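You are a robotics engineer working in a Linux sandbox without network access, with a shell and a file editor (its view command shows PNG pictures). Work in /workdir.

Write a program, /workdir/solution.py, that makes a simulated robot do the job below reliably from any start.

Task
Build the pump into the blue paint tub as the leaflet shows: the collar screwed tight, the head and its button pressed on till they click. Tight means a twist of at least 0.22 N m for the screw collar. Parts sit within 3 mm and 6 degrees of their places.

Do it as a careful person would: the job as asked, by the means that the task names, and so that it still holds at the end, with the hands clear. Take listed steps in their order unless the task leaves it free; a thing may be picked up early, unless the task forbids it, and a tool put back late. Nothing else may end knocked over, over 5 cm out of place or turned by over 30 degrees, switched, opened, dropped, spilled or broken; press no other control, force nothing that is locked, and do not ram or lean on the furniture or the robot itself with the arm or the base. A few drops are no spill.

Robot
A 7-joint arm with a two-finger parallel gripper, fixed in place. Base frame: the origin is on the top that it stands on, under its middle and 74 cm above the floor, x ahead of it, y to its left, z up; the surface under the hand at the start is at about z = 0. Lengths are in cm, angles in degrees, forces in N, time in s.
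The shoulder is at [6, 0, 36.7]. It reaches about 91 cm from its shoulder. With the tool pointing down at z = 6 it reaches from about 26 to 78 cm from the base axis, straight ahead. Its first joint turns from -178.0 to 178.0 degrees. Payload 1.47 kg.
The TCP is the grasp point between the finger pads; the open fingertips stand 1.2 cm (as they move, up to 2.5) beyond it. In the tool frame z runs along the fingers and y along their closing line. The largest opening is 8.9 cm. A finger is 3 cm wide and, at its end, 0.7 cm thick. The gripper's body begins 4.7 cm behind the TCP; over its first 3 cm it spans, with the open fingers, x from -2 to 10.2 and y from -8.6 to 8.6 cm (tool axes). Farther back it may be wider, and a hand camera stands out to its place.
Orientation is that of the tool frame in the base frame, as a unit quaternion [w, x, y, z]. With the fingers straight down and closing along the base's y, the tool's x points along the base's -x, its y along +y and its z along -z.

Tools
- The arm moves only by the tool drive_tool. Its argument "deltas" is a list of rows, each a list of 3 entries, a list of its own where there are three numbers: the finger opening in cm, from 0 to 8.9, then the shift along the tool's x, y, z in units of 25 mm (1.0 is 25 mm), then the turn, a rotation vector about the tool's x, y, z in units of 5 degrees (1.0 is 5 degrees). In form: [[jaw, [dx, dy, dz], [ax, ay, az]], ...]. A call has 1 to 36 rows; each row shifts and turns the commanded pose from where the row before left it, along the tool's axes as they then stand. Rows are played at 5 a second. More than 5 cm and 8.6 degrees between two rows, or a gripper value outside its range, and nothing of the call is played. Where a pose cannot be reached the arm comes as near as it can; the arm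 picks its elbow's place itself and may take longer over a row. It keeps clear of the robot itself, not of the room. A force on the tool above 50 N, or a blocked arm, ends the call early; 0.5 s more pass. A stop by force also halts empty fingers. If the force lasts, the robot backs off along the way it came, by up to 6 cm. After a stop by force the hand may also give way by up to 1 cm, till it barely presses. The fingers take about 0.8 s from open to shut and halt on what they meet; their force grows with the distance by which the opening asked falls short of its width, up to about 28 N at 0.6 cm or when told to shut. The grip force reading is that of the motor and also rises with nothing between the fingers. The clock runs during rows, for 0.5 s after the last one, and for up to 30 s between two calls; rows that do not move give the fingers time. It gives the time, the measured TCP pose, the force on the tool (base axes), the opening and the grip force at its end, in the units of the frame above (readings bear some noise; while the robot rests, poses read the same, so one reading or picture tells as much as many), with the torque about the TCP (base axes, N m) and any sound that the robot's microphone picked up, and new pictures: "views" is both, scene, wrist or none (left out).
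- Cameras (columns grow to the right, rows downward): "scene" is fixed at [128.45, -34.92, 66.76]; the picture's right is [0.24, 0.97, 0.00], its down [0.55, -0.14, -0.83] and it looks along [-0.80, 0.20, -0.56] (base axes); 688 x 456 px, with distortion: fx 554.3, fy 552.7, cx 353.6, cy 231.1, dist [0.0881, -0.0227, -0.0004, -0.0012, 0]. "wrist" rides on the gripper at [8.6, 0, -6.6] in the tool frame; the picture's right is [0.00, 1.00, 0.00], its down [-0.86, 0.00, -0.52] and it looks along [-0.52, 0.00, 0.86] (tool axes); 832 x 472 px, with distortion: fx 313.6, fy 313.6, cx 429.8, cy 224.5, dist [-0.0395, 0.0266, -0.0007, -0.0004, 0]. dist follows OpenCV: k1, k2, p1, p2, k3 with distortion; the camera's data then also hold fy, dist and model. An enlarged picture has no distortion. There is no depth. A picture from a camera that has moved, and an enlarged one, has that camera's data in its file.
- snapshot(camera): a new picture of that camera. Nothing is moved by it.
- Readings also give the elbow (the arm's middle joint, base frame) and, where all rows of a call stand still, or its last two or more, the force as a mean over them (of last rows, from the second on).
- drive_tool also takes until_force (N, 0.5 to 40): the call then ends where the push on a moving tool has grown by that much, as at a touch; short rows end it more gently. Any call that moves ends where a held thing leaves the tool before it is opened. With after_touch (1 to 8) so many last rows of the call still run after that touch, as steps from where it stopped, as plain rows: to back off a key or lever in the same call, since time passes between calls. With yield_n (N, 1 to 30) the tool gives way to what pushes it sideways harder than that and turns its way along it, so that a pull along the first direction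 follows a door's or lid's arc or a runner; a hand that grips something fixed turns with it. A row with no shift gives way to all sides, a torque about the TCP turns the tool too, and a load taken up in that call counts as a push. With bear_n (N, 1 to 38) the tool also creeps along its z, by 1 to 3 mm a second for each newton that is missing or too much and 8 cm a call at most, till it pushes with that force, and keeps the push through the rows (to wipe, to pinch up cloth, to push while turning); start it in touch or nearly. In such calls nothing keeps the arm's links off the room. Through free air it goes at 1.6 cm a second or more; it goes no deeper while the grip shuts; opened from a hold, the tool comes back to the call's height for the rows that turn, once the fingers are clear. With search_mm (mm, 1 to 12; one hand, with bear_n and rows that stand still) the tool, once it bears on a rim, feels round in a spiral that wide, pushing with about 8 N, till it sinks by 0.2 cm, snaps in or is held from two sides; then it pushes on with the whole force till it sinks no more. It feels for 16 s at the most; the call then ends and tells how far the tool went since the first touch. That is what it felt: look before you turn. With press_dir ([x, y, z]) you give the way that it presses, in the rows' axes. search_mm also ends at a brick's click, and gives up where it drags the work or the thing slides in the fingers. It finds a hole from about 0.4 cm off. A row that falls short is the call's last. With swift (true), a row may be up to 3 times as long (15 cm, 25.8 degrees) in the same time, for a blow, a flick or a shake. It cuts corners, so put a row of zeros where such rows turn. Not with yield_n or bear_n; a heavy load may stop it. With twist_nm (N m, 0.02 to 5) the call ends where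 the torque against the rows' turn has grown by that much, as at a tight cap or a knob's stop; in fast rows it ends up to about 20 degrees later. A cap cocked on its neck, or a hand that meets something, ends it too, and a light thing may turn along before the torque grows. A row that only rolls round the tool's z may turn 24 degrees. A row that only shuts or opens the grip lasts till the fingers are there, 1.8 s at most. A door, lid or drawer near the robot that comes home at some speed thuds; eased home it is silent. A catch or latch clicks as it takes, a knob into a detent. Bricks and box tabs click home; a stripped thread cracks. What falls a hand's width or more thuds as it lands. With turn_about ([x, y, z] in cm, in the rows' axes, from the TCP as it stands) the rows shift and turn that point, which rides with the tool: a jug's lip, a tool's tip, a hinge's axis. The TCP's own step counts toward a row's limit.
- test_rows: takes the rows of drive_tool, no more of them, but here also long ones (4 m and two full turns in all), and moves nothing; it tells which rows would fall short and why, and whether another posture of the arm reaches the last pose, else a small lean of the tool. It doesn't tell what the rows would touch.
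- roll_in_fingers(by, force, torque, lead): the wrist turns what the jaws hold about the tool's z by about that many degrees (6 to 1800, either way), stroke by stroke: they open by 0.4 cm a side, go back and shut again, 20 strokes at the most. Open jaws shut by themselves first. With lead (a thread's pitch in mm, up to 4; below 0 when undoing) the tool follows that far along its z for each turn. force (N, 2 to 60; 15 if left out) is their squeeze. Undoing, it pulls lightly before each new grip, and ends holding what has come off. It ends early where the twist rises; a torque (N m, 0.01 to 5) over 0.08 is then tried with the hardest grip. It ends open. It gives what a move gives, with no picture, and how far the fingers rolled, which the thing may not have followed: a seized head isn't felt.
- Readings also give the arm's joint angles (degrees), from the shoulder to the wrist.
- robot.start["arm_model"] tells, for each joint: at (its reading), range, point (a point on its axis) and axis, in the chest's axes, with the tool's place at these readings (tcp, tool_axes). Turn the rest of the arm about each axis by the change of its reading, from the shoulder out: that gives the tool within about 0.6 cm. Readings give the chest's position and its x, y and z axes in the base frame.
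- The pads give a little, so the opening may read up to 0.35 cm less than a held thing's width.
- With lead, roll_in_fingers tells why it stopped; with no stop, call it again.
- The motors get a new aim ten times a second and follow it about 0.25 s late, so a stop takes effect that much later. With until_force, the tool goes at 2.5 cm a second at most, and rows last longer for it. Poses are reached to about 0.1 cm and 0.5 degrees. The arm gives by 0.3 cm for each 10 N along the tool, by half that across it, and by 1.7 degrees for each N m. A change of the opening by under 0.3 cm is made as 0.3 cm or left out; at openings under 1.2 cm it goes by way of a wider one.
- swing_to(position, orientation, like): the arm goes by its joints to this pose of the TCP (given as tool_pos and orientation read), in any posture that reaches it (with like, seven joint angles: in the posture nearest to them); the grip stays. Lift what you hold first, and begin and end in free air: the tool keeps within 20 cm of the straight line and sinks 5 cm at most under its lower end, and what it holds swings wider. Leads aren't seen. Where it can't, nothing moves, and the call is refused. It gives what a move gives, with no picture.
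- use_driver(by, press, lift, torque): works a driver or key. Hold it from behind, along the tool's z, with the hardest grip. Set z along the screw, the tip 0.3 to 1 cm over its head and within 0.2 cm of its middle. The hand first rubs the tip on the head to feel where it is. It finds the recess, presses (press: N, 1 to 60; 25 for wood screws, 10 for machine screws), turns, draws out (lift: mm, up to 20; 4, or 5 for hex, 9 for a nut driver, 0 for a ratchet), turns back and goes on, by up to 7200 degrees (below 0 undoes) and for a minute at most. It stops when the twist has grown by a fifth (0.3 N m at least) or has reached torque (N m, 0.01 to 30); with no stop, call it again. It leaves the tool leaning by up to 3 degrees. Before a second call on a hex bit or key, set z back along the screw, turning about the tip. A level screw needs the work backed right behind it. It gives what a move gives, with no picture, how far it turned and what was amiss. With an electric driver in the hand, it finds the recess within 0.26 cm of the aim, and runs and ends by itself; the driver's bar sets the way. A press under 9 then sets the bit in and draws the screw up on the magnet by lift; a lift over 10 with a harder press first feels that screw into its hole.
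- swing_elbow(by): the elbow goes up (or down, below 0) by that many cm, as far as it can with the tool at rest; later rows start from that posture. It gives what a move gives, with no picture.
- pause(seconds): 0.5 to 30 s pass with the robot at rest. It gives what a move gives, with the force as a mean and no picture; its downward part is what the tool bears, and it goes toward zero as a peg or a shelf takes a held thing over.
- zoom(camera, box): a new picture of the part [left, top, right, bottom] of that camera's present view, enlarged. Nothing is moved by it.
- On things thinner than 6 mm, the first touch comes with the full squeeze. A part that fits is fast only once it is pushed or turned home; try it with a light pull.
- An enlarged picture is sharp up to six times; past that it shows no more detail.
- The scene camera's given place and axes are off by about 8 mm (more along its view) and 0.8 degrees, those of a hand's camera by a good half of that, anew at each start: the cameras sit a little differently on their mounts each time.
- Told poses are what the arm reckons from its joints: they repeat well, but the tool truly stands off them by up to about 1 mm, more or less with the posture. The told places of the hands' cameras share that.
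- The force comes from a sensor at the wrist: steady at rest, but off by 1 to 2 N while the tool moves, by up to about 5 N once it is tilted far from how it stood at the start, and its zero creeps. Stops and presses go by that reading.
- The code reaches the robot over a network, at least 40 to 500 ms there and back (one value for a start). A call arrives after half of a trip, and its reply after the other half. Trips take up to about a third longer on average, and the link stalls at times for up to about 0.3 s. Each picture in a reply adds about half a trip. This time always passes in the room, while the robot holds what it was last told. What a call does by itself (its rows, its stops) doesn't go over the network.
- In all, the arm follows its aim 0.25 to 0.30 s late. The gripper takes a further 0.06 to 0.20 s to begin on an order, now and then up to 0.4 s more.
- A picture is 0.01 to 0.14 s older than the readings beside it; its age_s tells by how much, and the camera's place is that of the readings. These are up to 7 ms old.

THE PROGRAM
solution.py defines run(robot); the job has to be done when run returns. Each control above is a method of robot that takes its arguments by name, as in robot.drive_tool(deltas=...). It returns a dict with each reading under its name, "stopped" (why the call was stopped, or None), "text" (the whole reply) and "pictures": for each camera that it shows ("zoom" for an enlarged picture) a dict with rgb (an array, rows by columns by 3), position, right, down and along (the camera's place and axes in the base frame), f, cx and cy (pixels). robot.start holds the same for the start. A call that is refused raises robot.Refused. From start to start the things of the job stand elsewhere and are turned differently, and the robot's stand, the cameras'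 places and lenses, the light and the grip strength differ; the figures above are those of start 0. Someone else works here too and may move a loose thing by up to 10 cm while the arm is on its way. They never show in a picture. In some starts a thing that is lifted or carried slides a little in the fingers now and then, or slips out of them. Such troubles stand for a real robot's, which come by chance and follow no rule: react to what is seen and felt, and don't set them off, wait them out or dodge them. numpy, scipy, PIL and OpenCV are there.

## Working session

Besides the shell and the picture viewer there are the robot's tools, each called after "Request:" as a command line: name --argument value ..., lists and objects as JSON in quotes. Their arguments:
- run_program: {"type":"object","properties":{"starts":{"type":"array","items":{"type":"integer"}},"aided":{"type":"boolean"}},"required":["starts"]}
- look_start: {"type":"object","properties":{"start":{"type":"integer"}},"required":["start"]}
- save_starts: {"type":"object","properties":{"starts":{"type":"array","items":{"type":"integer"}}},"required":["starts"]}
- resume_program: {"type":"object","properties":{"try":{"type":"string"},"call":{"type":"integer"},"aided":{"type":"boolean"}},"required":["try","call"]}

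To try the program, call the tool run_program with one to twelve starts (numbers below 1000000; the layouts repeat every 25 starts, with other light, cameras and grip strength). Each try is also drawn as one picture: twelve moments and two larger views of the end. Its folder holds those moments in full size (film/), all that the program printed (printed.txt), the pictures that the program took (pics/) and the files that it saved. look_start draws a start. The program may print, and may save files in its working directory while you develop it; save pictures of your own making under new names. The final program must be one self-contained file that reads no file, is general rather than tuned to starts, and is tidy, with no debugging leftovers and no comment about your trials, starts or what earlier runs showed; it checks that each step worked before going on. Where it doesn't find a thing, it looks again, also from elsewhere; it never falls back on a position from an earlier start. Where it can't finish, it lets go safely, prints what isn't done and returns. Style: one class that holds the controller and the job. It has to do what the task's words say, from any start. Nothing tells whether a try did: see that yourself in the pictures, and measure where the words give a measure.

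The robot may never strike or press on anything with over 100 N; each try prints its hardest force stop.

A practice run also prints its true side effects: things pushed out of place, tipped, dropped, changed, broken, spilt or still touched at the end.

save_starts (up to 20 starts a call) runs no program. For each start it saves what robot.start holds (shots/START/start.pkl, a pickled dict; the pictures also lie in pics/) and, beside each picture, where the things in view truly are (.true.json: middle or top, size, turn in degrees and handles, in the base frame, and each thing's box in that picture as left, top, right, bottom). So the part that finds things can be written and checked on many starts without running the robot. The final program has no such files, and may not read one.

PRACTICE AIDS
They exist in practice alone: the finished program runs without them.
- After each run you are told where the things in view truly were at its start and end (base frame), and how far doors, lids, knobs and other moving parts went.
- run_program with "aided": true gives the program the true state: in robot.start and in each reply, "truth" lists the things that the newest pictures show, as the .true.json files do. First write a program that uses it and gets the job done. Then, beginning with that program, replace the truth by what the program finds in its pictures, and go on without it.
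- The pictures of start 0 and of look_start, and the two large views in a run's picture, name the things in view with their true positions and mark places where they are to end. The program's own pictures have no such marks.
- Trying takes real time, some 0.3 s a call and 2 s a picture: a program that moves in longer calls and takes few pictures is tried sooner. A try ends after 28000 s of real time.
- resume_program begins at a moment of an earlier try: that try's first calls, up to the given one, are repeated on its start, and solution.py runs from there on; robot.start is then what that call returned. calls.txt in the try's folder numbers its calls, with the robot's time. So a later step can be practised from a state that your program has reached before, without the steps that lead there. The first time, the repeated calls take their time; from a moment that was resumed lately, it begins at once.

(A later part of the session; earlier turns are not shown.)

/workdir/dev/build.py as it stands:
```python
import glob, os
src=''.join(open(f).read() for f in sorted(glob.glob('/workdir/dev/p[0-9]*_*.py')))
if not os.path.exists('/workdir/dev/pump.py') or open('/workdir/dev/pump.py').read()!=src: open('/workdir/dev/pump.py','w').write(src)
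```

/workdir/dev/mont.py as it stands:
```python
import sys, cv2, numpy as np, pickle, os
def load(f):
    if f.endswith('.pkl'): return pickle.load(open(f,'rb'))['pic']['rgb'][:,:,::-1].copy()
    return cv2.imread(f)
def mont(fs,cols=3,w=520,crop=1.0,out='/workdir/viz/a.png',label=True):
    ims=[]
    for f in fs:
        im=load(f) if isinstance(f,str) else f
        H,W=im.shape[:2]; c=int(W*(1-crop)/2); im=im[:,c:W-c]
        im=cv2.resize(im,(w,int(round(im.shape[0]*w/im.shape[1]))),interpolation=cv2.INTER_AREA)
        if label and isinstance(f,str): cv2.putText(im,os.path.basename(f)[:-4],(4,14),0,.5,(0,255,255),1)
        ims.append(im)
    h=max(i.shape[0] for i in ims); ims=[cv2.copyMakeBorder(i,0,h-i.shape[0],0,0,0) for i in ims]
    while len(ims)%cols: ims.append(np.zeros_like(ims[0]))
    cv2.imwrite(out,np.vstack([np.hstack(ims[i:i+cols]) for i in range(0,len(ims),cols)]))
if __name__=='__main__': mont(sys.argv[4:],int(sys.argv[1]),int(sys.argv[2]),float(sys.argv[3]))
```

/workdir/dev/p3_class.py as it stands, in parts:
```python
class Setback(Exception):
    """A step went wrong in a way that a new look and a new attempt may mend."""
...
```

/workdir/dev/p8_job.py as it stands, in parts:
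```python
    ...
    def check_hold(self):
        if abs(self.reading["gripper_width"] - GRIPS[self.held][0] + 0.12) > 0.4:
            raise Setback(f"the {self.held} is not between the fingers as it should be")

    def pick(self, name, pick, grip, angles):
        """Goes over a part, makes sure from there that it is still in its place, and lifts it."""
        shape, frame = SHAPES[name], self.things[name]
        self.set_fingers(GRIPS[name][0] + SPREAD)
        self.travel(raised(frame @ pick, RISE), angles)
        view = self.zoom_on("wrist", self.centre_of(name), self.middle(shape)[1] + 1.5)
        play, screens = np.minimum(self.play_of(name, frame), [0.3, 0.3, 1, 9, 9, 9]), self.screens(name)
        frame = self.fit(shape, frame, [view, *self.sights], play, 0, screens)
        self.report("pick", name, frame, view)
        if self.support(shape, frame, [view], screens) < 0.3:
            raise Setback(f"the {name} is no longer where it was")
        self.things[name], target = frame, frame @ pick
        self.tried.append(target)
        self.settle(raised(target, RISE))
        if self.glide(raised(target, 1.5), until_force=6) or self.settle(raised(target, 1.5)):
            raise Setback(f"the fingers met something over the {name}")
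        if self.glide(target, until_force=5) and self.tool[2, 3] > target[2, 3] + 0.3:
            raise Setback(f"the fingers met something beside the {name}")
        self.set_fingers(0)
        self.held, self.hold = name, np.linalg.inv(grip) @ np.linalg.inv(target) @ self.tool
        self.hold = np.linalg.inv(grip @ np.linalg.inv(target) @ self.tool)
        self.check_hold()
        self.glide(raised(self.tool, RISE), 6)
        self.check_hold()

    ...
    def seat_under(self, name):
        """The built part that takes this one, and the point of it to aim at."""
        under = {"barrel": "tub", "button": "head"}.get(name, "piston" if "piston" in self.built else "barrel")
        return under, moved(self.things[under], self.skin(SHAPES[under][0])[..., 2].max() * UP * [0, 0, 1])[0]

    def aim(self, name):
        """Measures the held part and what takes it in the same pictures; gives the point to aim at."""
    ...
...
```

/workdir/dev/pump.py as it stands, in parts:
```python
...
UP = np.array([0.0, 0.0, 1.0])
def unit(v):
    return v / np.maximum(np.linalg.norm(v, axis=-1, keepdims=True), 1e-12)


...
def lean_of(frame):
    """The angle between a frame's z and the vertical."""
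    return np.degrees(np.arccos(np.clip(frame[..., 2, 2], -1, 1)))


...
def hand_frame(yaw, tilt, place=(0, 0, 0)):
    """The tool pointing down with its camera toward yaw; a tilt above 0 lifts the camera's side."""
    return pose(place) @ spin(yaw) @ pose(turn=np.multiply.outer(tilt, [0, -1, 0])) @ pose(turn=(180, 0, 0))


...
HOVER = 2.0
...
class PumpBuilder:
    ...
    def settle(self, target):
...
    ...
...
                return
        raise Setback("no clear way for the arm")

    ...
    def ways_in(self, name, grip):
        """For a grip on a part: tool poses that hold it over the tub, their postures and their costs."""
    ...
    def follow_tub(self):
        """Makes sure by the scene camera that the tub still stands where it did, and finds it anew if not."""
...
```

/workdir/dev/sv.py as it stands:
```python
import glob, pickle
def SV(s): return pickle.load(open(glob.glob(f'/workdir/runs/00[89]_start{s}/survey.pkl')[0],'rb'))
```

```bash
        frame, shown = self.measure(self.stack_shape(), pose(), views, [0.4, 0.4, 0, 0, 0, 0], 0.7, self.shape_of(name))
        self.report("stack", frame, shown, views)
        if shown < 0.3:
            return None
        self.shift_stack(frame[:3, 3])
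        if under != "tub":
            play = [0.1, 0.1, 0.05, 3, 3, 0] if under == "piston" else [0.1, 0.1, 0.05, 1, 1, 0]
            frame, shown = self.measure(SHAPES[under], self.things[under], views, play, 0.3, self.screens(under))
            self.things[under] = frame if shown > 0.3 else self.things[under]
        frame, shown = self.see_held(views)
        self.report("held", name, frame, shown, views)
        if shown < 0.3:
            raise Setback(f"the {name} was not seen in the fingers")
        self.hold, self.things[name] = np.linalg.inv(self.tool) @ frame, frame
        return self.seat_under(name)[1]

    def see_held(self, views):
        """The held part's pose and its support; it may have slid or swung in the plane of the pads."""
        name, axes = self.held, self.tool[:3, :3]
        play = np.array([0.5, 0.05, 0.5, 1, 6, 1]) * (1 if name != "ball" else [1, 1, 1, 0, 0, 0])
        pad = (fingertip(GRIPS[name][0]) - 1) * UP
        best = None, 0.0
        for swing in (0, 10, -10, 22, -22):
            guess = self.tool @ pose(pad, (0, swing, 0)) @ pose(-pad) @ self.hold
            option = self.measure(SHAPES[name], guess, views, play, 1.0, self.screens(name), axes)
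            best = max(option, best, key=lambda each: each[1])
            if best[1] > 0.55:
                break
        return best

    def upright(self, name, place):
        """The tool pose that holds the part upright with its origin at a place."""
        part = self.tool @ self.hold
        across = np.cross(part[:3, 2], UP)
        part = pose(turn=unit(across) * lean_of(part)) @ part
        if name == "head":
            part = spin(wrapped(self.label - heading(part[:3, 0]))) @ part
        part[:3, 3] = place
        return part @ np.linalg.inv(self.hold)

    def put_in(self, name):
        """Takes the held part over the tub, lines it up by sight, lowers it by feel and lets it go."""
        seat, _, top = LEVELS[name]
        for _ in range(3):
            self.travel_to_best(*self.ways_in(name, np.linalg.inv(self.hold)))
            self.check_hold()
            aside = -unit(self.tool[:3, 0] * [1, 1, 0] - self.tool[:3, 2] * [1, 1, 0]) * 2.0 * (name != "barrel")
            self.settle(pose(aside) @ self.tool)
            point = self.aim(name)
            if point is not None:
                break
            self.follow_tub()
        else:
            raise Setback("the tub's top was not seen")
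        for _ in range(2):
            before = self.hold
            self.settle(self.upright(name, point * [1, 1, 0] + aside + (top + HOVER) * UP))
            if np.linalg.norm(turn_between(before, self.hold)) < 2:
                break
        axis = self.things["tub" if name == "barrel" else "barrel"][:3, 3] * [1, 1, 0]
        self.settle(self.upright(name, point * [1, 1, 0] + (top + HOVER) * UP))
        height = self.release_height(name, np.linalg.inv(self.hold))
        entry = max(height, top - 1.0)
        for offset in [0 * UP, *(0.13 * level(np.arange(0, 360, 90.0))), *(0.26 * level(np.arange(30, 360, 60.0)))]:
            self.settle(self.upright(name, point * [1, 1, 0] + offset + (top + 0.4) * UP))
            self.check_hold()
            self.glide(self.upright(name, point * [1, 1, 0] + offset + entry * UP), until_force=6)
            self.report("entry", name, offset)
            if self.things[name][2, 3] < entry + 0.25:
                break
        else:
            raise Setback(f"the {name} did not go in")
        centre = point * [1, 1, 0] + offset if name in ("ball", "spring", "sleeve", "head", "button") else axis
        self.glide(self.upright(name, centre + (height - 0.25 * (height == seat)) * UP), until_force=6)
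        self.report("lowered", name, height)
        self.check_hold()
        if self.things[name][2, 3] > height + 0.45:
            raise Setback(f"the {name} stuck on its way down")
        self.let_go(max(4.0, top + 3 - height) if name != "barrel" else 6)
        self.things[name][:3, 3] = centre + seat * UP

    def seated(self, name, height):
        """Looks whether a part sits on the tub's axis, upright and at a height; if so, notes its pose."""
        guess = self.things[name].copy()
        guess[2, 3] = height
        if name in ("ball", "spring"):
            mouth = self.things["barrel"][:3, 3] * [1, 1, 0] + LEVELS[name][2] * UP
            views = [self.look_at(mouth, 2.5, 18, skip=["tub", "barrel", "ball", "spring"])]
            screens = []
        else:
            point = guess[:3, 3] + UP * self.skin(SHAPES[name][0])[..., 2].max() - UP
            views = [self.zoom_on("wrist", point, 5), self.zoom_on("scene", point, 7)]
            screens = self.screens(name)
        play = [0.2, 0.2, 0.3, 3, 3, 5 * (name == "head")]
        frame, shown = self.measure(SHAPES[name], guess, views, play, 0.4, screens)
        self.report("seated", name, frame, shown, views)
        if name not in ("ball", "spring"):
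            self.things[name] = frame
        return True

    def over_stack(self, height, opening, sweep):
        """Takes the hand straight over the tub's axis, turned so that it has the most room to roll by a sweep."""
        place = self.things["barrel"][:3, 3] * [1, 1, 0] + height * UP
        frames = hand_frame(np.arange(0, 360, 15.0), 0, place)
        angles, cost = self.rate(frames, opening, RISE, self.built[1:] + [STEPS[len(self.built) - 1]])
        room = np.min([self.hand_room(frames @ spin(turn), opening, STEPS) for turn in np.linspace(-sweep, sweep, 9)], 0)
        self.set_fingers(opening)
        self.travel_to_best(raised(frames, RISE), angles, cost + 1 / room.clip(0.05, 3) + abs(angles - self.angles).max(1) / 200)
        return raised(hand_frame(heading(self.tool[:3, 0]), 0, place), 0)

    def screw_collar(self):
        """Rolls the collar down its thread, then twists it tight while bearing on it so that the tub stays put."""
        opening = GRIPS["collar"][0] + 1.4
        target = self.over_stack(self.things["collar"][2, 3] + 3.3, opening, 70)
        self.settle(raised(target, RISE))
        if self.glide(target, until_force=6):
            raise Setback("the fingers met something beside the collar")
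        for _ in range(9):
            self.settle(target)
            reply = self.note(self.robot.roll_in_fingers(by=180, force=15, torque=0.15, lead=4))
            self.report("rolled", reply)
            rolled = reply.get("fingers rolled", 180)
            target = raised(target, -0.4 * rolled / 360)
            if rolled < 175 or "twist" in reply["text"].split("stopped")[-1]:
                break
        self.opening = opening
        self.settle(target)
        zero = self.note(self.robot.pause(seconds=0.5))
        self.set_fingers(0)
        twist = 0.0
        for _ in range(60):
            push = self.reading["force"][2] - zero["force"][2]
            shift = (target[:3, 3] - self.tool[:3, 3]) * [0.5, 0.5, 0] - UP * np.clip((12 - push) / 60, -0.1, 0.15)
            turn = 0 if push < 7 else 1 if twist > 0.1 else 3
            self.nudge(shift, turn)
            twist = self.reading["torque"][2] - zero["torque"][2]
            self.report("twist", twist, push)
            if twist > TIGHT:
                break
        self.set_fingers(opening)
        self.glide(raised(target, RISE), 6)
        if twist <= TIGHT:
            raise Setback("the collar did not come tight")

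    def nudge(self, shift, turn=0):
        """A small shift (base axes) and roll of the tool, and a rest for steady readings."""
        rows = [[self.opening, (shift @ self.tool[:3, :3] / 2.5).tolist(), [0, 0, turn / 5]]]
        self.note(self.robot.drive_tool(deltas=rows + [[self.opening, [0, 0, 0], [0, 0, 0]]] * 2))

    def press_home(self, name):
        """Presses on the head or the button with the fingertips, ever harder, till it clicks."""
        opening = 1.2 if name == "head" else 0.0
        height = self.things[name][2, 3] + self.skin(SHAPES[name][0])[..., 2].max() + fingertip(opening)
        target = self.over_stack(height, opening, 0)
        self.settle(raised(target, 1))
        zero = self.note(self.robot.pause(seconds=0.5))["force"][2]
        self.glide(raised(target, -0.6), until_force=3)
        for _ in range(30):
            self.report("press", name)
            if self.clicked or self.reading["force"][2] - zero > 46 or self.tool[2, 3] < height - 1.2:
                break
            self.nudge((target[:3, 3] - self.tool[:3, 3]) * [0.7, 0.7, 0] - 0.1 * UP)
            if self.reading["stopped"]:
                break
        self.glide(raised(self.tool, 1.5), 3)
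        self.glide(raised(target, RISE))

    # The job

    def back_off(self):
        """After a setback: up from whatever is near, and no part left in the fingers."""
        if self.held:
            try:
                self.check_hold()
            except Setback:
                self.held = None
        if not self.held and self.opening == 0:
            self.set_fingers(min(self.reading["gripper_width"] + SPREAD, 8.9))
        if self.hand_room(self.tool[None], self.opening)[0] < 4 or self.held:
            self.glide(raised(self.tool, RISE), 6, until_force=15)
        if self.held:
            self.set_down()

    def build_in(self, name):
        for _ in range(4):
            self.locate(name)
            *grip, direct = self.plan(name)
            self.pick(name, *grip)
            if direct:
                break
            self.set_down()
        else:
            raise Setback(f"no grip on the {name} lets it go in")
        self.clicked = False
        self.put_in(name)
        self.seated(name, LEVELS[name][0])
        if name == "collar":
            self.screw_collar()
            self.seated(name, 13.6)
        if name in ("head", "button"):
            self.press_home(name)
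            self.seated(name, LEVELS[name][0] - 0.3)

    def build(self):
        self.survey()
        for name in STEPS:
            self.tried = []
            for _ in range(6):
                try:
                    self.follow_tub()
                    if name == "head":
                        self.label = self.label_heading()
                    self.build_in(name)
                    break
                except Setback as setback:
                    print(f"{name}: {setback}")
                    self.back_off()
            else:
                raise Setback(f"the {name} is not built in")
            self.built.append(name)
        self.glide(raised(self.tool, 10))
E
python - <<'E'
s=open('/workdir/dev/p2_shapes.py').read()
s=s.replace('''# Colours as ranges''','''# For each part: the height at which it comes to rest when put in, that of the rim under the fingers, and that of
# the top of what is built by then.
LEVELS = {
    "barrel": (1.52, 15.0, 15.0), "ball": (6.65, 15.45, 15.45), "spring": (8.55, 15.45, 15.45),
    "piston": (12.5, 15.45, 15.45), "bush": (14.22, 15.45, 21.05), "collar": (14.6, 13.3, 21.05),
    "sleeve": (16.6, 16.6, 21.05), "head": (20.1, 19.2, 21.05), "button": (22.6, 23.2, 23.25),
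}
LABEL_HALF = 84
TIGHT = 0.32
SPREAD = 1.6
RISE = 6.0
HOVER = 2.0
# Colours as ranges''')
open('/workdir/dev/p2_shapes.py','w').write(s)
s=open('/workdir/dev/p3_class.py').read()
s=s.replace('''        self.note(robot.start)
''','''        self.built, self.tried, self.sights, self.overviews = ["tub"], [], [], []
        self.label, self.clicked = 0.0, False
        self.note(robot.start)
        self.cameras = {camera: self.view_of(camera, picture) for camera, picture in robot.start["pictures"].items()}
        self.cameras["wrist"]["told"] = np.linalg.inv(self.tool) @ self.cameras["wrist"]["told"]
''')
open('/workdir/dev/p3_class.py','w').write(s)
s=open('/workdir/dev/p4_arm.py').read()
s=s.replace('''.as_matrix()
        return reply
''','''.as_matrix()
        self.clicked |= any(word in str(reply.get("heard")) for word in ("snap", "click"))
        if self.held:
            self.things[self.held] = self.tool @ self.hold
        return reply
''')
s=s.replace("def room(self, centres, radii, skip=(), things=None)","def room(self, centres, radii, skip=())").replace("(things or self.things)","self.things")
s=s.replace("def hand_room(self, frames, opening, skip=(), things=None)","def hand_room(self, frames, opening, skip=())").replace("spheres[:, 3], skip, things)","spheres[:, 3], skip)")
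s=s.replace('''        """Takes up what is left between the tool and a pose."""
        for _ in range(3):
            off = np.linalg.norm(target[:3, 3] - self.tool[:3, 3]), np.linalg.norm(turn_between(self.tool, target))
            if off[0] < 0.04 and off[1] < 0.3 or self.glide(target):
                return
''','''        """Moves the tool to a pose and takes up what is left; tells whether something stopped it."""
        for _ in range(3):
            off = np.linalg.norm(target[:3, 3] - self.tool[:3, 3]), np.linalg.norm(turn_between(self.tool, target))
            if off[0] < 0.04 and off[1] < 0.3:
                break
            if self.glide(target):
                return True
        return False
''')
a=s.index('    def travel(')
s=s[:a]+'''    def swing(self, stops, target):
        """Swings the arm through free air by these postures, to end at a pose; tells whether it took the moves."""
        legs = [np.linspace(a, b, int(abs(b - a)[:6].max() / 70) + 2)[1:] for a, b in zip([self.angles] + stops, stops)]
        path = np.vstack(legs)
        for angles, frame in zip(path, [*self.chain(path)[0][:-1], target]):
            turn = np.roll(Rotation.from_matrix(frame[:3, :3]).as_quat(), 1)
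            try:
                self.note(self.robot.swing_to(position=frame[:3, 3].tolist(), orientation=turn.tolist(),
                                              like=angles.tolist()))
            except self.robot.Refused:
                return False
            if self.reading["stopped"]:
                raise Setback(f"the arm was stopped on its way ({self.reading['stopped']})")
        self.note(self.robot.pause(seconds=0.5))
        return True

    def travel_to_best(self, frames, angles, cost):
        """Takes the tool to the cheapest of some poses that it has a clear way to."""
        for index in np.argsort(cost)[:min(8, np.isfinite(cost).sum())]:
            stops = self.route(angles[index])
            if stops and self.swing(stops, frames[index]):
                return
        raise Setback("no clear way for the arm")

    def travel(self, target, angles):
        self.travel_to_best([target], [angles], np.zeros(1))
'''
open('/workdir/dev/p4_arm.py','w').write(s)
E
cat > log.py <<'E'
import sys; sys.path.insert(0,'/workdir/dev')
from ov import *
import traceback
class Tap:
    def __init__(s,r,b): s.r=r; s.b=b; s.start=r.start; s.Refused=r.Refused
    def __getattr__(s,k):
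        f=getattr(s.r,k)
        def g(**kw):
            try: out=f(**kw)
            except s.r.Refused as e: print('   REFUSED',k,str(e)[:150]); raise
            s.b.calls+=1; s.b.tr(out)
            if out.get('stopped') and 'until_force' not in kw: print('   STOPPED',k,out['stopped'])
            if out.get('heard'): print('   heard',out['heard'],k)
            return out
        return g
class Log(PumpBuilder):
    def __init__(s,robot):
        s.truth={}; s.calls=0; s.n=0; s.t0=time.time(); s.tr(robot.start); super().__init__(Tap(robot,s))
    def tr(s,r):
        for t in r.get('truth',[]) or []:
            if t['name'] in NAMES: s.truth[NAMES[t['name']]]=t
    def err(s,n,F):
        if n not in s.truth: return ''
        T=tpose(s.truth[n]); d=s.centre_of(n,F)-s.centre_of(n,T)
        return 'err %s lean %.0f/%.0f'%(d,lean_of(F),s.truth[n]['tilt'])+(' yaw %.1f'%wrapped(heading(F[:3,0])-heading(T[:3,0])) if n not in STEPS and n!='tub' or n=='head' else '')
    def keep(s,tag,views,shapes):
        s.n+=1
        ims=[draw(s,v,shapes) for v in views]
        for k,im in enumerate(ims): cv2.imwrite('v%03d_%s_%d.jpg'%(s.n,tag,k),im)
        slim=[{k:(v[k] if k!='rgb' else None) for k in('camera','told','f','centre','hand','rgb')}|{'raw':v['raw']} for v in views]
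        pickle.dump(dict(views=slim,things=dict(s.things),mounts=dict(s.mounts),truth=dict(s.truth),tool=s.tool,hold=s.hold,held=s.held,built=list(s.built)),open('v%03d_%s.pkl'%(s.n,tag),'wb'))
    def view_of(s,c,p): return dict(super().view_of(c,p),raw=p['rgb'])
    def stamp(s): return '[%d|%.0f|%.0f]'%(s.calls,s.reading['time_s'],time.time()-s.t0)
    def report(s,k,*a):
        r=s.reading
        if k in STEPS:
            score,found,close=a
            print(s.stamp(),'locate',k,'%.2f'%score,['%.2f@%.0f'%(x[0],lean_of(x[1])) for x in found[:4]],*(['sup %.2f'%s.support(SHAPES[k],found[0][1],[close],s.screens(k)),s.err(k,found[0][1])] if found else []))
            s.keep('loc_'+k,[close],[s.placed(SHAPES[k],found[0][1])] if found else [])
        elif k=='pick':
            n,F,v=a; print(s.stamp(),'pick',n,'sup %.2f'%s.support(SHAPES[n],F,[v],s.screens(n)),s.err(n,F),'tool lean %.0f'%(180-lean_of(s.tool))); s.keep('pick_'+n,[v],[s.placed(SHAPES[n],F)])
        elif k=='stack': print(s.stamp(),'stack',a[0][:2,3],'%.2f'%a[1],s.err('tub',a[0]@s.things['tub']))
        elif k=='held':
            n,F,sh,V=a; u=s.seat_under(n)[0]; d=np.linalg.inv(s.tool)@F
            print('   held',n,'sup',['%.2f'%s.support(SHAPES[n],F,[v],s.screens(n)) for v in V],s.err(n,F),'slid',s.centre_of(n,d)-s.centre_of(n,s.hold),turn_between(s.hold,d).round(1),'|',u,s.err(u,s.things[u]))
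            s.keep('held_'+n,V,[s.placed(SHAPES[n],F),s.stack_shape()])
        elif k=='entry': print('   entry',a[1][:2],'z %.2f'%s.things[a[0]][2,3],r['force'],r['stopped'] and 'stop')
        elif k=='lowered': print('   lowered z %.2f want %.2f'%(s.things[a[0]][2,3],a[1]),r['force'],r['stopped'] and 'stop')
        elif k=='seated':
            n,F,sh,V=a; print(s.stamp(),'seated',n,'%.2f'%sh,F[:3,3]-s.things['tub'][:3,3]*[1,1,0],s.err(n,F)); s.keep('seat_'+n,V,[s.placed(SHAPES[n],F)] if n not in('ball','spring') else [])
        elif k=='rolled': print('   rolled',r.get('fingers rolled'),r['stopped'],r['tool_pos'],[x for x in r['text'].split('\n') if 'twist' in x or 'stop' in x])
        elif k=='twist': print('   tw %.2f/%.0f'%a,end='')
        elif k=='press': print('   p %.2f/%.0f'%(s.tool[2,3],r['force'][2]),end='')
        else: print('   ',k,*a)
    def survey(s):
        super().survey(); print(s.stamp(),'survey',len(s.overviews),'views; mounts',*[np.r_[m[:3,3],turn_between(pose(),m)] for m in s.mounts.values()])
        for n in ('tub','leaflet',*RACKS,*STEPS): print('   ',n,s.err(n,s.things[n]) if n in s.things else 'MISSING')
    def label_heading(s):
        h=super().label_heading(); print(s.stamp(),'label %.1f'%h,'err %.1f'%wrapped(h-s.truth['tub']['yaw']+90) if s.truth else ''); return h
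    def follow_tub(s):
        m=super().follow_tub()
        if m: print(s.stamp(),'tub refound',s.err('tub',s.things['tub']))
        return m
    def plan(s,n):
        t=time.time(); p=super().plan(n); print('   plan',n,'direct' if p[3] else 'REGRASP','lean %.0f'%(180-lean_of(p[1])),p[1][:3,3],'%.1fs'%(time.time()-t)); return p
def run(robot):
    b=Log(robot)
    try: b.build(); print(b.stamp(),'DONE')
    except Exception: traceback.print_exc(file=sys.stdout)
E
cat > ../solution.py <<'E'
import sys; sys.path.insert(0,'/workdir/dev')
from log import run
E
python build.py; python -c "import log"
```

```text
(no output)
```

```bash
cd /workdir/dev; python - <<'E'
s=open('p8_job.py').read()
s=s.replace('''        self.held, self.hold = name, np.linalg.inv(grip) @ np.linalg.inv(target) @ self.tool
        self.hold = np.linalg.inv(grip @ np.linalg.inv(target) @ self.tool)
''','''        self.held, self.hold = name, np.linalg.inv(self.tool) @ target @ np.linalg.inv(grip)
''')
a=s.index("        for _ in range(3):\n            self.travel_to_best(*self.ways_in"); b=s.index("        axis = self.things[")
s=s[:a]+'''        point = None
        for _ in range(4):
            if point is None:
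                self.travel_to_best(*self.ways_in(name, np.linalg.inv(self.hold)))
                point = self.seat_under(name)[1]
            aside = -unit((self.tool[:3, 0] - self.tool[:3, 2]) * [1, 1, 0]) * 2.0 * (name != "barrel")
            self.settle(self.upright(name, point * [1, 1, 0] + aside + (top + HOVER) * UP))
            self.check_hold()
            point = self.aim(name)
            if point is None:
                self.follow_tub()
            elif lean_of(self.things[name]) < 3:
                break
        else:
            raise Setback(f"the {name} could not be lined up with the tub")
'''+s[b:]
s=s.replace("aside = -unit((self.tool[:3, 0] - self.tool[:3, 2]) * [1, 1, 0])","aside = np.cross(UP, self.tool[:3, 1])").replace("aside = np.cross(UP, self.tool[:3, 1]) * 2.0","aside = np.cross(self.tool[:3, 1], UP) * 2.0")
open('p8_job.py','w').write(s)
E
python - <<'E'
import sys; sys.path.insert(0,'/workdir/dev')
from ov import *
F=hand_frame(0,0); print(F[:3,0],np.cross(F[:3,1],UP))
E
```

```text
[1. 0. 0.] [-1.  0.  0.]
```

Request:
run_program --starts '[14]' --aided true

```text
start 14: the program ran to its end; ended at 1452 s after 1018 calls; force stops 0; side effects: none; picture: runs/014_start14/film.png
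truly, at the start (base frame, cm): blue paint tub middle [37.8, 16.4, 7.5], turned 61.0 degrees; pump barrel middle [55.0, 25.1, 1.5], turned -149.0 degrees; valve ball middle [30.3, 30.3, 0.7], turned 177.0 degrees; pump spring middle [73.3, 17.5, 2.0], turned 169.0 degrees; pump piston middle [50.4, 11.3, 4.3], turned 90.0 degrees; guide bush middle [44.7, 32.9, 1.0], turned 26.0 degrees; lock sleeve middle [43.3, 2.7, 1.3], turned -13.0 degrees; screw collar middle [13.1, 31.8, 1.5], turned -58.0 degrees; pump head middle [69.6, 26.7, 5.6], turned 85.0 degrees; blue button middle [38.8, 30.6, 0.9], turned 18.0 degrees; leaflet middle [43.0, 47.7, 13.3], turned 0.0 degrees; well rack middle [23.0, 21.0, 2.4], turned 0.0 degrees
truly, at the end (base frame, cm): blue paint tub middle [37.8, 16.4, 7.5], turned 57.0 degrees; pump piston middle [37.7, 16.4, 16.8], turned 44.0 degrees; lock sleeve middle [37.7, 16.4, 17.9], turned -49.0 degrees; screw collar middle [37.8, 16.4, 15.1], turned 7.0 degrees; pump head middle [63.0, -6.8, 1.8], turned 90.0 degrees; blue button middle [38.8, 30.6, 0.9], turned 18.0 degrees; peg rack middle [65.8, 19.0, 2.7], turned -5.0 degrees
22 err [2.06 1.4  2.86] lean 3/0 yaw 7.5
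[798|1193|1902] locate head 0.51 ['0.59@1', '0.55@5', '0.36@2'] sup 0.25 err [1.7  0.63 2.79] lean 1/0 yaw 2.9
   REFUSED swing_to it found no way there; nothing moved
   REFUSED swing_to it found no way there; nothing moved
   REFUSED swing_to it found no way there; nothing moved
[808|1214|1922] locate head 0.47 []
   REFUSED swing_to it found no way there; nothing moved
   REFUSED swing_to it found no way there; nothing moved
   REFUSED swing_to it found no way there; nothing moved
   REFUSED swing_to it found no way there; nothing moved
   REFUSED swing_to it found no way there; nothing moved
   REFUSED swing_to it found no way there; nothing moved
   REFUSED swing_to it found no way there; nothing moved
   REFUSED swing_to it found no way there; nothing moved
   REFUSED swing_to it found no way there; nothing moved
[862|1307|2028] locate head 0.77 ['0.45@2'] sup 0.25 err [1.7  1.68 3.4 ] lean 2/0 yaw 6.8
[867|1316|2036] locate head 0.56 ['0.44@0', '0.37@1', '0.36@1'] sup 0.14 err [-144.47   -0.91    3.72] lean 0/0 yaw 147.8
[874|1329|2048] locate head 0.54 ['0.31@2', '0.26@1'] sup 0.13 err [-81.24  54.71   3.76] lean 2/0 yaw 177.7
head: the head was not found
[885|1345|2064] label -33.3 err -0.2
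[899|1362|2086] locate head 0.93 ['0.52@5', '0.32@2'] sup 0.29 err [2.35 1.45 2.92] lean 5/0 yaw 7.3
[902|1366|2090] locate head 0.60 ['0.60@1', '0.51@2', '0.37@2'] sup 0.29 err [1.65 0.67 2.81] lean 1/0 yaw 3.6
   REFUSED swing_to it found no way there; nothing moved
   REFUSED swing_to it found no way there; nothing moved
   REFUSED swing_to it found no way there; nothing moved
   REFUSED swing_to it found no way there; nothing moved
   REFUSED swing_to it found no way there; nothing moved
   REFUSED swing_to it found no way there; nothing moved
   REFUSED swing_to it found no way there; nothing moved
   REFUSED swing_to it found no way there; nothing moved
   REFUSED swing_to it found no way there; nothing moved
[954|1448|2180] locate head 0.75 ['0.51@1', '0.37@2'] sup 0.24 err [2.09 1.91 3.29] lean 1/0 yaw 2.7
[957|1451|2185] locate head 0.61 ['0.52@3', '0.42@0'] sup 0.15 err [1.98 1.   4.02] lean 3/0 yaw -0.5
head: the head was not found
Traceback (most recent call last):
  File "/workdir/dev/log.py", line 68, in run
    try: b.build(); print(b.stamp(),'DONE')
         ~~~~~~~^^
  File "/workdir/dev/pump.py", line 1412, in build
    raise Setback(f"the {name} is not built in")
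pump.Setback: the head is not built in
```

```bash
cd /workdir
grep -v REFUSED runs/014_start14/printed.txt | cut -c1-420 | head -110
```

```text
[42|54|91] survey 7 views; mounts [-0.22  0.04  0.64 -0.29  0.14  0.29] [ 0.26  0.23  0.08  0.11  0.32 -0.04]
    tub err [ 0.1  -0.01 -0.02] lean 0/0
    leaflet err [ 0.08 -0.13 -0.05] lean 0/0 yaw 0.0
    well rack err [ 0.21 -0.17  0.  ] lean 0/0 yaw 0.9
    peg rack err [-0.01 -0.03 -0.05] lean 0/0 yaw 0.1
    barrel err [ 0.02 -0.03 -0.04] lean 86/85
    ball err [ 0.32 -0.38 -0.09] lean 0/0
    spring err [ 19.51 -38.88  -0.97] lean 90/0
    piston err [ 0.06  0.09 -0.03] lean 0/0
    bush err [0.07 0.03 0.07] lean 0/0
    collar err [0.09 0.   0.04] lean 0/0
    sleeve err [ 0.04  0.04 -0.04] lean 0/0
    head err [ 0.04 -0.02 -0.42] lean 5/3 yaw 0.4
    button err [ 0.1  -0.04  0.  ] lean 0/0
[49|89|122] locate barrel 1.32 ['1.29@85'] sup 0.92 err [ 0.08 -0.06  0.04] lean 85/85
   plan barrel direct lean 70 [ 0.    1.09 11.36] 0.6s
[53|95|129] pick barrel sup 0.87 err [ 0.05 -0.04 -0.01] lean 85/85 tool lean 15
[68|114|157] stack [-0.    0.01] 0.72 err [ 0.1   0.01 -0.02] lean 0/0
   held barrel sup ['0.72', '0.63'] err [ 0.15 -0.02  0.1 ] lean 1/0 slid [-0.11  0.06  0.1 ] [ 0.  -0.5 -0. ] | tub err [ 0.1   0.01 -0.02] lean 0/0
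   entry [0. 0.] z 14.01 [-0.4, -0.6, 0.0] None
   lowered z 6.19 want 6.25 [-0.7, -0.5, 0.4] None
[78|126|176] seated barrel 0.86 [0.02 0.02 1.51] err [ 0.15  0.01 -0.04] lean 0/0
[86|135|187] locate ball 1.05 ['1.14@0'] sup 0.83 err [ 0.15 -0.01 -0.05] lean 0/0
   plan ball direct lean 10 [-0.71 -0.19  2.88] 0.4s
[91|141|194] pick ball sup 0.83 err [ 0.13 -0.06 -0.07] lean 0/0 tool lean 10
[109|160|218] stack [-0.01 -0.  ] 0.64 err [ 0.09  0.   -0.02] lean 0/0
   held ball sup ['0.77', '0.19'] err [ 0.   -0.   -0.06] lean 0/0 slid [-0.09 -0.03  0.06] [ 0. -0.  0.] | barrel err [ 0.12 -0.02 -0.04] lean 0/0
   entry [0. 0.] z 15.48 [0.5, 0.5, -0.3] None
   lowered z 15.49 want 15.48 [0.6, 0.1, -0.2] None
   heard thud drive_tool
[121|173|235] seated ball 0.86 [ 0.04 -0.03  6.71] err [ 0.14 -0.03  0.06] lean 0/54
[129|184|250] locate spring 0.57 ['0.50@90', '0.44@90'] sup 0.30 err [ 30.26 -11.14  -0.93] lean 90/0
[137|196|266] locate spring 1.23 ['1.11@0', '0.88@87', '0.88@93'] sup 0.62 err [ 0.11  0.19 -0.03] lean 0/0
   plan spring direct lean 0 [0.   0.   4.11] 0.7s
[141|202|274] pick spring sup 0.55 err [ 0.12  0.15 -0.03] lean 0/0 tool lean 0
[156|220|301] stack [ 0.01 -0.03] 0.72 err [ 0.1  -0.03 -0.02] lean 0/0
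   held spring sup ['0.89', '0.20'] err [-0.01 -0.03 -0.12] lean 0/0 slid [-0.16  0.02  0.03] [-0.2  0.7 -0. ] | barrel err [ 0.12 -0.07 -0.05] lean 0/0
   entry [0. 0.] z 14.48 [0.0, 0.2, -0.4] None
   lowered z 14.15 want 14.11 [0.1, 0.3, -0.3] None
[169|233|324] seated spring 0.84 [ 0.01 -0.03  8.55] err [ 0.12 -0.07  0.05] lean 0/0
[176|241|335] locate piston 1.39 ['1.37@0', '0.80@92', '0.71@94'] sup 0.86 err [ 0.05  0.04 -0.11] lean 0/0
   plan piston direct lean 0 [0.  0.  6.5] 0.4s
[180|247|341] pick piston sup 0.92 err [ 0.07  0.   -0.09] lean 0/0 tool lean 0
[198|266|369] stack [0.01 0.04] 0.62 err [ 0.11  0.01 -0.02] lean 0/0
   held piston sup ['0.76', '0.52'] err [-0.01  0.   -0.06] lean 1/0 slid [-0.12 -0.04  0.02] [ 0.5  1.3 -0. ] | barrel err [ 0.02  0.01 -0.08] lean 0/0
   entry [0. 0.] z 14.45 [0.4, 0.2, 0.0] None
   lowered z 12.48 want 12.50 [0.9, 0.1, 0.3] stop
[210|278|393] seated piston 0.90 [ 0.15 -0.12 12.64] err [ 0.23 -0.11  0.09] lean 1/0
[218|288|405] locate bush 1.39 ['1.03@0', '0.60@50', '0.58@52', '0.45@180'] sup 0.95 err [ 0.04 -0.    0.01] lean 0/0
   plan bush direct lean 0 [-0.35 -0.35  3.28] 0.4s
[222|293|412] pick bush sup 0.91 err [0.11 0.   0.05] lean 0/0 tool lean 0
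[239|311|441] stack [-0.02  0.03] 0.66 err [ 0.1   0.04 -0.02] lean 0/0
   held bush sup ['0.83', '0.43'] err [ 0.1  -0.03  0.01] lean 0/0 slid [-0.    0.03  0.07] [ 0.2 -0.2  0. ] | piston err [ 0.22 -0.07  0.07] lean 0/0
   entry [0. 0.] z 20.10 [0.0, 0.1, -1.0] None
   lowered z 14.70 want 14.76 [0.2, 0.3, -0.4] None
[251|325|471] seated bush 0.91 [-0.07 -0.08 14.17] err [ 0.05 -0.03 -0.03] lean 2/0
[259|336|485] locate collar 1.44 ['1.09@0', '0.76@180', '0.46@89', '0.43@91'] sup 0.90 err [ 0.1  -0.01  0.05] lean 0/0
   plan collar direct lean 0 [0.   0.   3.01] 0.6s
[263|342|492] pick collar sup 0.87 err [0.11 0.01 0.03] lean 0/0 tool lean 0
[281|361|521] stack [0. 0.] 0.81 err [ 0.1   0.04 -0.02] lean 0/0
   held collar sup ['0.81', '0.61'] err [ 0.1  -0.02  0.04] lean 0/0 slid [0.03 0.03 0.03] [ 0.3 -0.1  0. ] | piston err [ 0.21 -0.06  0.06] lean 0/0
   entry [0. 0.] z 20.05 [0.2, 0.2, -0.7] None
   lowered z 14.60 want 14.60 [-0.1, -0.1, 0.3] stop
[293|376|546] seated collar 0.95 [-0.02 -0.04 14.57] err [ 0.08 -0.   -0.03] lean 0/0
   rolled 180.0 None [37.76, 16.46, 17.58] []
   rolled 180.0 None [37.83, 16.39, 17.58] []
   rolled 180.0 None [37.83, 16.42, 17.24] []
   rolled 180.0 None [37.85, 16.41, 17.06] []
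   rolled 180.0 None [37.85, 16.41, 16.91] []
   STOPPED roll_in_fingers the twist at the wrist rose to the torque asked for
   rolled 1.0 the twist at the wrist rose to the torque asked for [37.81, 16.38, 16.88] ['stopped: the twist at the wrist rose to the torque asked for']
   tw 0.01/1   tw 0.11/3   tw 0.20/8   tw 0.26/8   tw 0.39/9[334|515|883] seated collar 0.89 [-0.05 -0.03 13.58] err [ 0.06  0.02 -0.02] lean 1/0
[342|524|895] locate sleeve 1.29 ['1.26@0', '0.78@90', '0.77@90'] sup 0.96 err [ 0.04 -0.    0.  ] lean 0/0
   plan sleeve direct lean 0 [0. 0. 3.] 0.5s
[346|529|903] pick sleeve sup 0.96 err [ 0.07 -0.03  0.01] lean 0/0 tool lean 0
[362|548|930] stack [-0.01 -0.01] 0.80 err [ 0.09  0.04 -0.02] lean 0/0
   held sleeve sup ['0.85', '0.22'] err [ 0.1  -0.05 -0.01] lean 0/0 slid [-0.05  0.04  0.08] [ 0.2 -0.1 -0. ] | piston err [ 0.28 -0.07  0.06] lean 2/0
   entry [0. 0.] z 20.09 [0.0, -0.3, -1.1] None
   lowered z 16.55 want 16.60 [0.1, -0.3, 0.4] stop
[373|560|963] seated sleeve 0.96 [-0.    0.01 16.57] err [ 0.08 -0.05 -0.03] lean 0/0
[382|570|976] label -33.3 err -0.2
[388|578|986] locate head 1.24 ['1.05@3'] sup 0.69 err [ 0.1  -0.18 -0.31] lean 3/3 yaw -2.4
   plan head direct lean 0 [0.   0.   3.42] 0.5s
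[392|584|993] pick head sup 0.64 err [ 0.05 -0.05 -0.45] lean 5/3 yaw -0.1 tool lean 3
[410|604|1037] stack [0.   0.01] 0.85 err [ 0.09  0.04 -0.02] lean 0/0
   held head sup ['0.50', '0.42'] err [ 0.21 -0.09 -0.21] lean 2/3 yaw -0.2 slid [ 0.17 -0.05 -0.27] [-0.1  1.9 -0.1] | piston err [ 0.29 -0.04  0.06] lean 2/0
   entry [0. 0.] z 20.79 [-1.4, -0.9, 1.7] stop
   entry [0.13 0.  ] z 20.80 [-1.1, -0.9, 1.6] stop
   entry [0.   0.13] z 20.79 [-1.2, -1.7, 1.6] stop
   entry [-0.13  0.  ] z 20.76 [0.3, -0.3, 1.4] stop
   entry [-0.   -0.13] z 20.79 [-0.3, 0.1, 2.1] stop
   entry [0.23 0.13] z 21.12 [-0.2, 0.1, 0.0] stop
   entry [0.   0.26] z 21.09 [0.2, -0.3, 0.1] stop
   entry [-0.23  0.13] z 20.79 [0.4, -0.7, 1.6] stop
   entry [-0.23 -0.13] z 20.76 [0.0, -0.3, 1.2] stop
   entry [-0.   -0.26] z 20.75 [-0.5, 0.5, 0.7] stop
   entry [ 0.23 -0.13] z 20.87 [-1.6, -0.3, 1.1] stop
head: the head did not go in
[471|674|1313] label -33.3 err -0.2
[477|680|1323] locate head 0.59 ['0.42@1'] sup 0.20 err [ 0.83 -2.21  3.08] lean 1/0 yaw -10.9
[497|707|1358] locate head 0.74 ['0.43@2', '0.33@2'] sup 0.11 err [ 1.45 -2.18  3.56] lean 2/0 yaw -12.4
[500|711|1363] locate head 0.48 ['0.48@2', '0.45@1'] sup 0.21 err [ 1.09 -2.37  3.38] lean 2/0 yaw -3.7
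[503|714|1368] locate head 0.45 ['0.47@1', '0.38@3'] sup 0.16 err [ 1.56 -1.74  4.22] lean 1/0 yaw -10.1
[549|787|1454] locate head 0.70 ['0.50@2', '0.39@2'] sup 0.20 err [1.75 2.08 4.09] lean 2/0 yaw 7.5
[558|806|1474] locate head 0.53 []
[562|811|1481] locate head 0.49 ['0.52@0', '0.43@1', '0.40@0'] sup 0.20 err [-142.57   -3.74    3.68] lean 0/0 yaw 148.3
head: the head was not found
[573|827|1500] label -33.3 err -0.2
[587|844|1525] locate head 0.92 ['0.50@2', '0.31@2'] sup 0.23 err [2.24 1.43 2.95] lean 2/0 yaw 7.8
[590|848|1531] locate head 0.50 ['0.58@1', '0.50@2', '0.36@2'] sup 0.25 err [1.69 0.65 2.84] lean 1/0 yaw 3.2
```

```bash
cd /workdir; grep -n -A26 "^head above" runs/013_start14/printed.txt | cut -c1-210; ls runs/014_start14 | grep head | head -12; cd runs/014_start14; python ../../dev/mont.py 2 780 1 $(ls v*_loc_head_0.jpg | head -1) $(ls v*_pick_head_0.jpg | head -1) $(ls v*_held_head_*.jpg | head -2)
```

```text
17:head above t 342.4 p [66.44, 26.94, 13.41] F [0.0, 0.0, -0.2] T [-0.01, -0.01, 0.01] w 5.44 0.1 stop None []
18-down t 347.4 p [66.47, 27.04, 7.54] F [0.0, -0.2, -0.5] T [0.04, -0.01, -0.02] w 5.44 0.1 stop None []
19-shut t 348.8 p [66.44, 27.01, 7.52] F [0.1, 0.0, -0.4] T [0.0, 0.01, -0.01] w 3.77 27.4 stop None ['mean force: [0.06, -0.08, -0.36]']
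20-up t 350.1 p [66.44, 26.97, 13.5] F [0.7, 0.2, -1.0] T [-0.02, 0.1, -0.02] w 3.77 28.0 stop None []
21-    head [39.9, 14.0, 24.0] 45.0 1 [22.1, 25.9]
22-    piston [37.7, 16.4, 16.8] 87.0 0 [12.5, 21.0]
23-in t 358.0 p [37.66, 16.25, 24.25] F [0.3, 0.2, -1.5] T [-0.01, 0.03, -0.01] w 3.77 27.5 stop stopped in row 2: the force on the tool changed by as much as was asked; the commanded pose now lies on the row's
24-   part z 20.73
25-    head [39.8, 14.0, 22.4] 45.0 2 [20.4, 24.3]
26-open t 359.6 p [37.66, 16.25, 24.24] F [0.2, 0.1, -0.5] T [0.0, 0.02, -0.01] w 5.14 0.1 stop None ['mean force: [0.19, 0.03, -0.65]']
27-off t 362.3 p [37.67, 16.24, 28.31] F [-0.1, -0.1, -0.2] T [0.02, -0.03, -0.02] w 5.14 0.0 stop None ['mean force: [-0.01, -0.03, -0.11]']
28-    tub [37.7, 16.3, 7.5] 44.0 0 [0.0, 15.0]
29-    piston [37.8, 16.3, 16.8] 87.0 1 [12.5, 21.0]
30-    bush [37.7, 16.3, 15.2] -6.0 0 [14.2, 16.2]
31-    collar [37.7, 16.3, 15.1] 52.0 0 [13.6, 16.6]
32-    sleeve [37.8, 16.3, 17.9] 16.0 0 [16.6, 19.2]
33-    head [40.1, 14.0, 22.0] 45.0 4 [19.8, 24.1]
34-touch t 366.8 p [37.73, 16.37, 26.47] F [0.1, -0.1, -0.4] T [0.01, 0.01, -0.02] w 1.15 0.0 stop stopped in row 2: the force on the tool changed by as much as was asked; the commanded pose now lies on the row
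35-0 [37.75, 16.36, 26.37] [0.1, -0.2, -0.4] [40.1, 14.0, 21.9] 1 [37.8, 16.3, 16.8] [] {'truth', "joints allow a turn about the tool's z of", 'mean force'}
36-1 [37.73, 16.34, 26.32] [-0.5, 0.3, 2.4] [40.1, 13.9, 21.9] 1 [37.8, 16.3, 16.8] [] {'truth', "joints allow a turn about the tool's z of", 'mean force'}
37-2 [37.73, 16.38, 26.31] [-0.9, 0.4, 4.2] [40.1, 14.0, 21.9] 1 [37.8, 16.3, 16.8] [] {'truth', "joints allow a turn about the tool's z of", 'mean force'}
38-3 [37.74, 16.39, 26.29] [-1.9, 0.7, 7.5] [40.1, 14.0, 21.9] 0 [37.8, 16.3, 16.8] [] {'truth', "joints allow a turn about the tool's z of", 'mean force'}
39-4 [37.76, 16.42, 26.28] [-2.2, 0.8, 9.9] [40.1, 14.0, 21.9] 0 [37.8, 16.3, 16.8] [] {'truth', "joints allow a turn about the tool's z of", 'mean force'}
40-5 [37.79, 16.46, 26.25] [-3.0, 0.7, 11.7] [40.2, 14.0, 21.9] 0 [37.8, 16.3, 16.8] [] {'truth', "joints allow a turn about the tool's z of", 'mean force'}
41-6 [37.8, 16.45, 26.21] [-3.9, 0.8, 15.0] [40.2, 14.0, 21.9] 0 [37.8, 16.3, 16.8] [] {'truth', "joints allow a turn about the tool's z of", 'mean force'}
42-7 [37.85, 16.46, 26.18] [-4.6, 0.6, 17.3] [40.2, 14.0, 21.8] 0 [37.8, 16.3, 16.8] [] {'truth', "joints allow a turn about the tool's z of", 'mean force'}
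43-8 [37.87, 16.47, 26.15] [-5.3, 0.3, 19.5] [40.2, 14.1, 21.8] 0 [37.8, 16.3, 16.8] [] {'truth', "joints allow a turn about the tool's z of", 'mean force'}
v031_loc_head.pkl
v031_loc_head_0.jpg
v032_pick_head.pkl
v032_pick_head_0.jpg
v033_held_head.pkl
v033_held_head_0.jpg
v033_held_head_1.jpg
v034_loc_head.pkl
v034_loc_head_0.jpg
v035_loc_head.pkl
v035_loc_head_0.jpg
v036_loc_head.pkl
```

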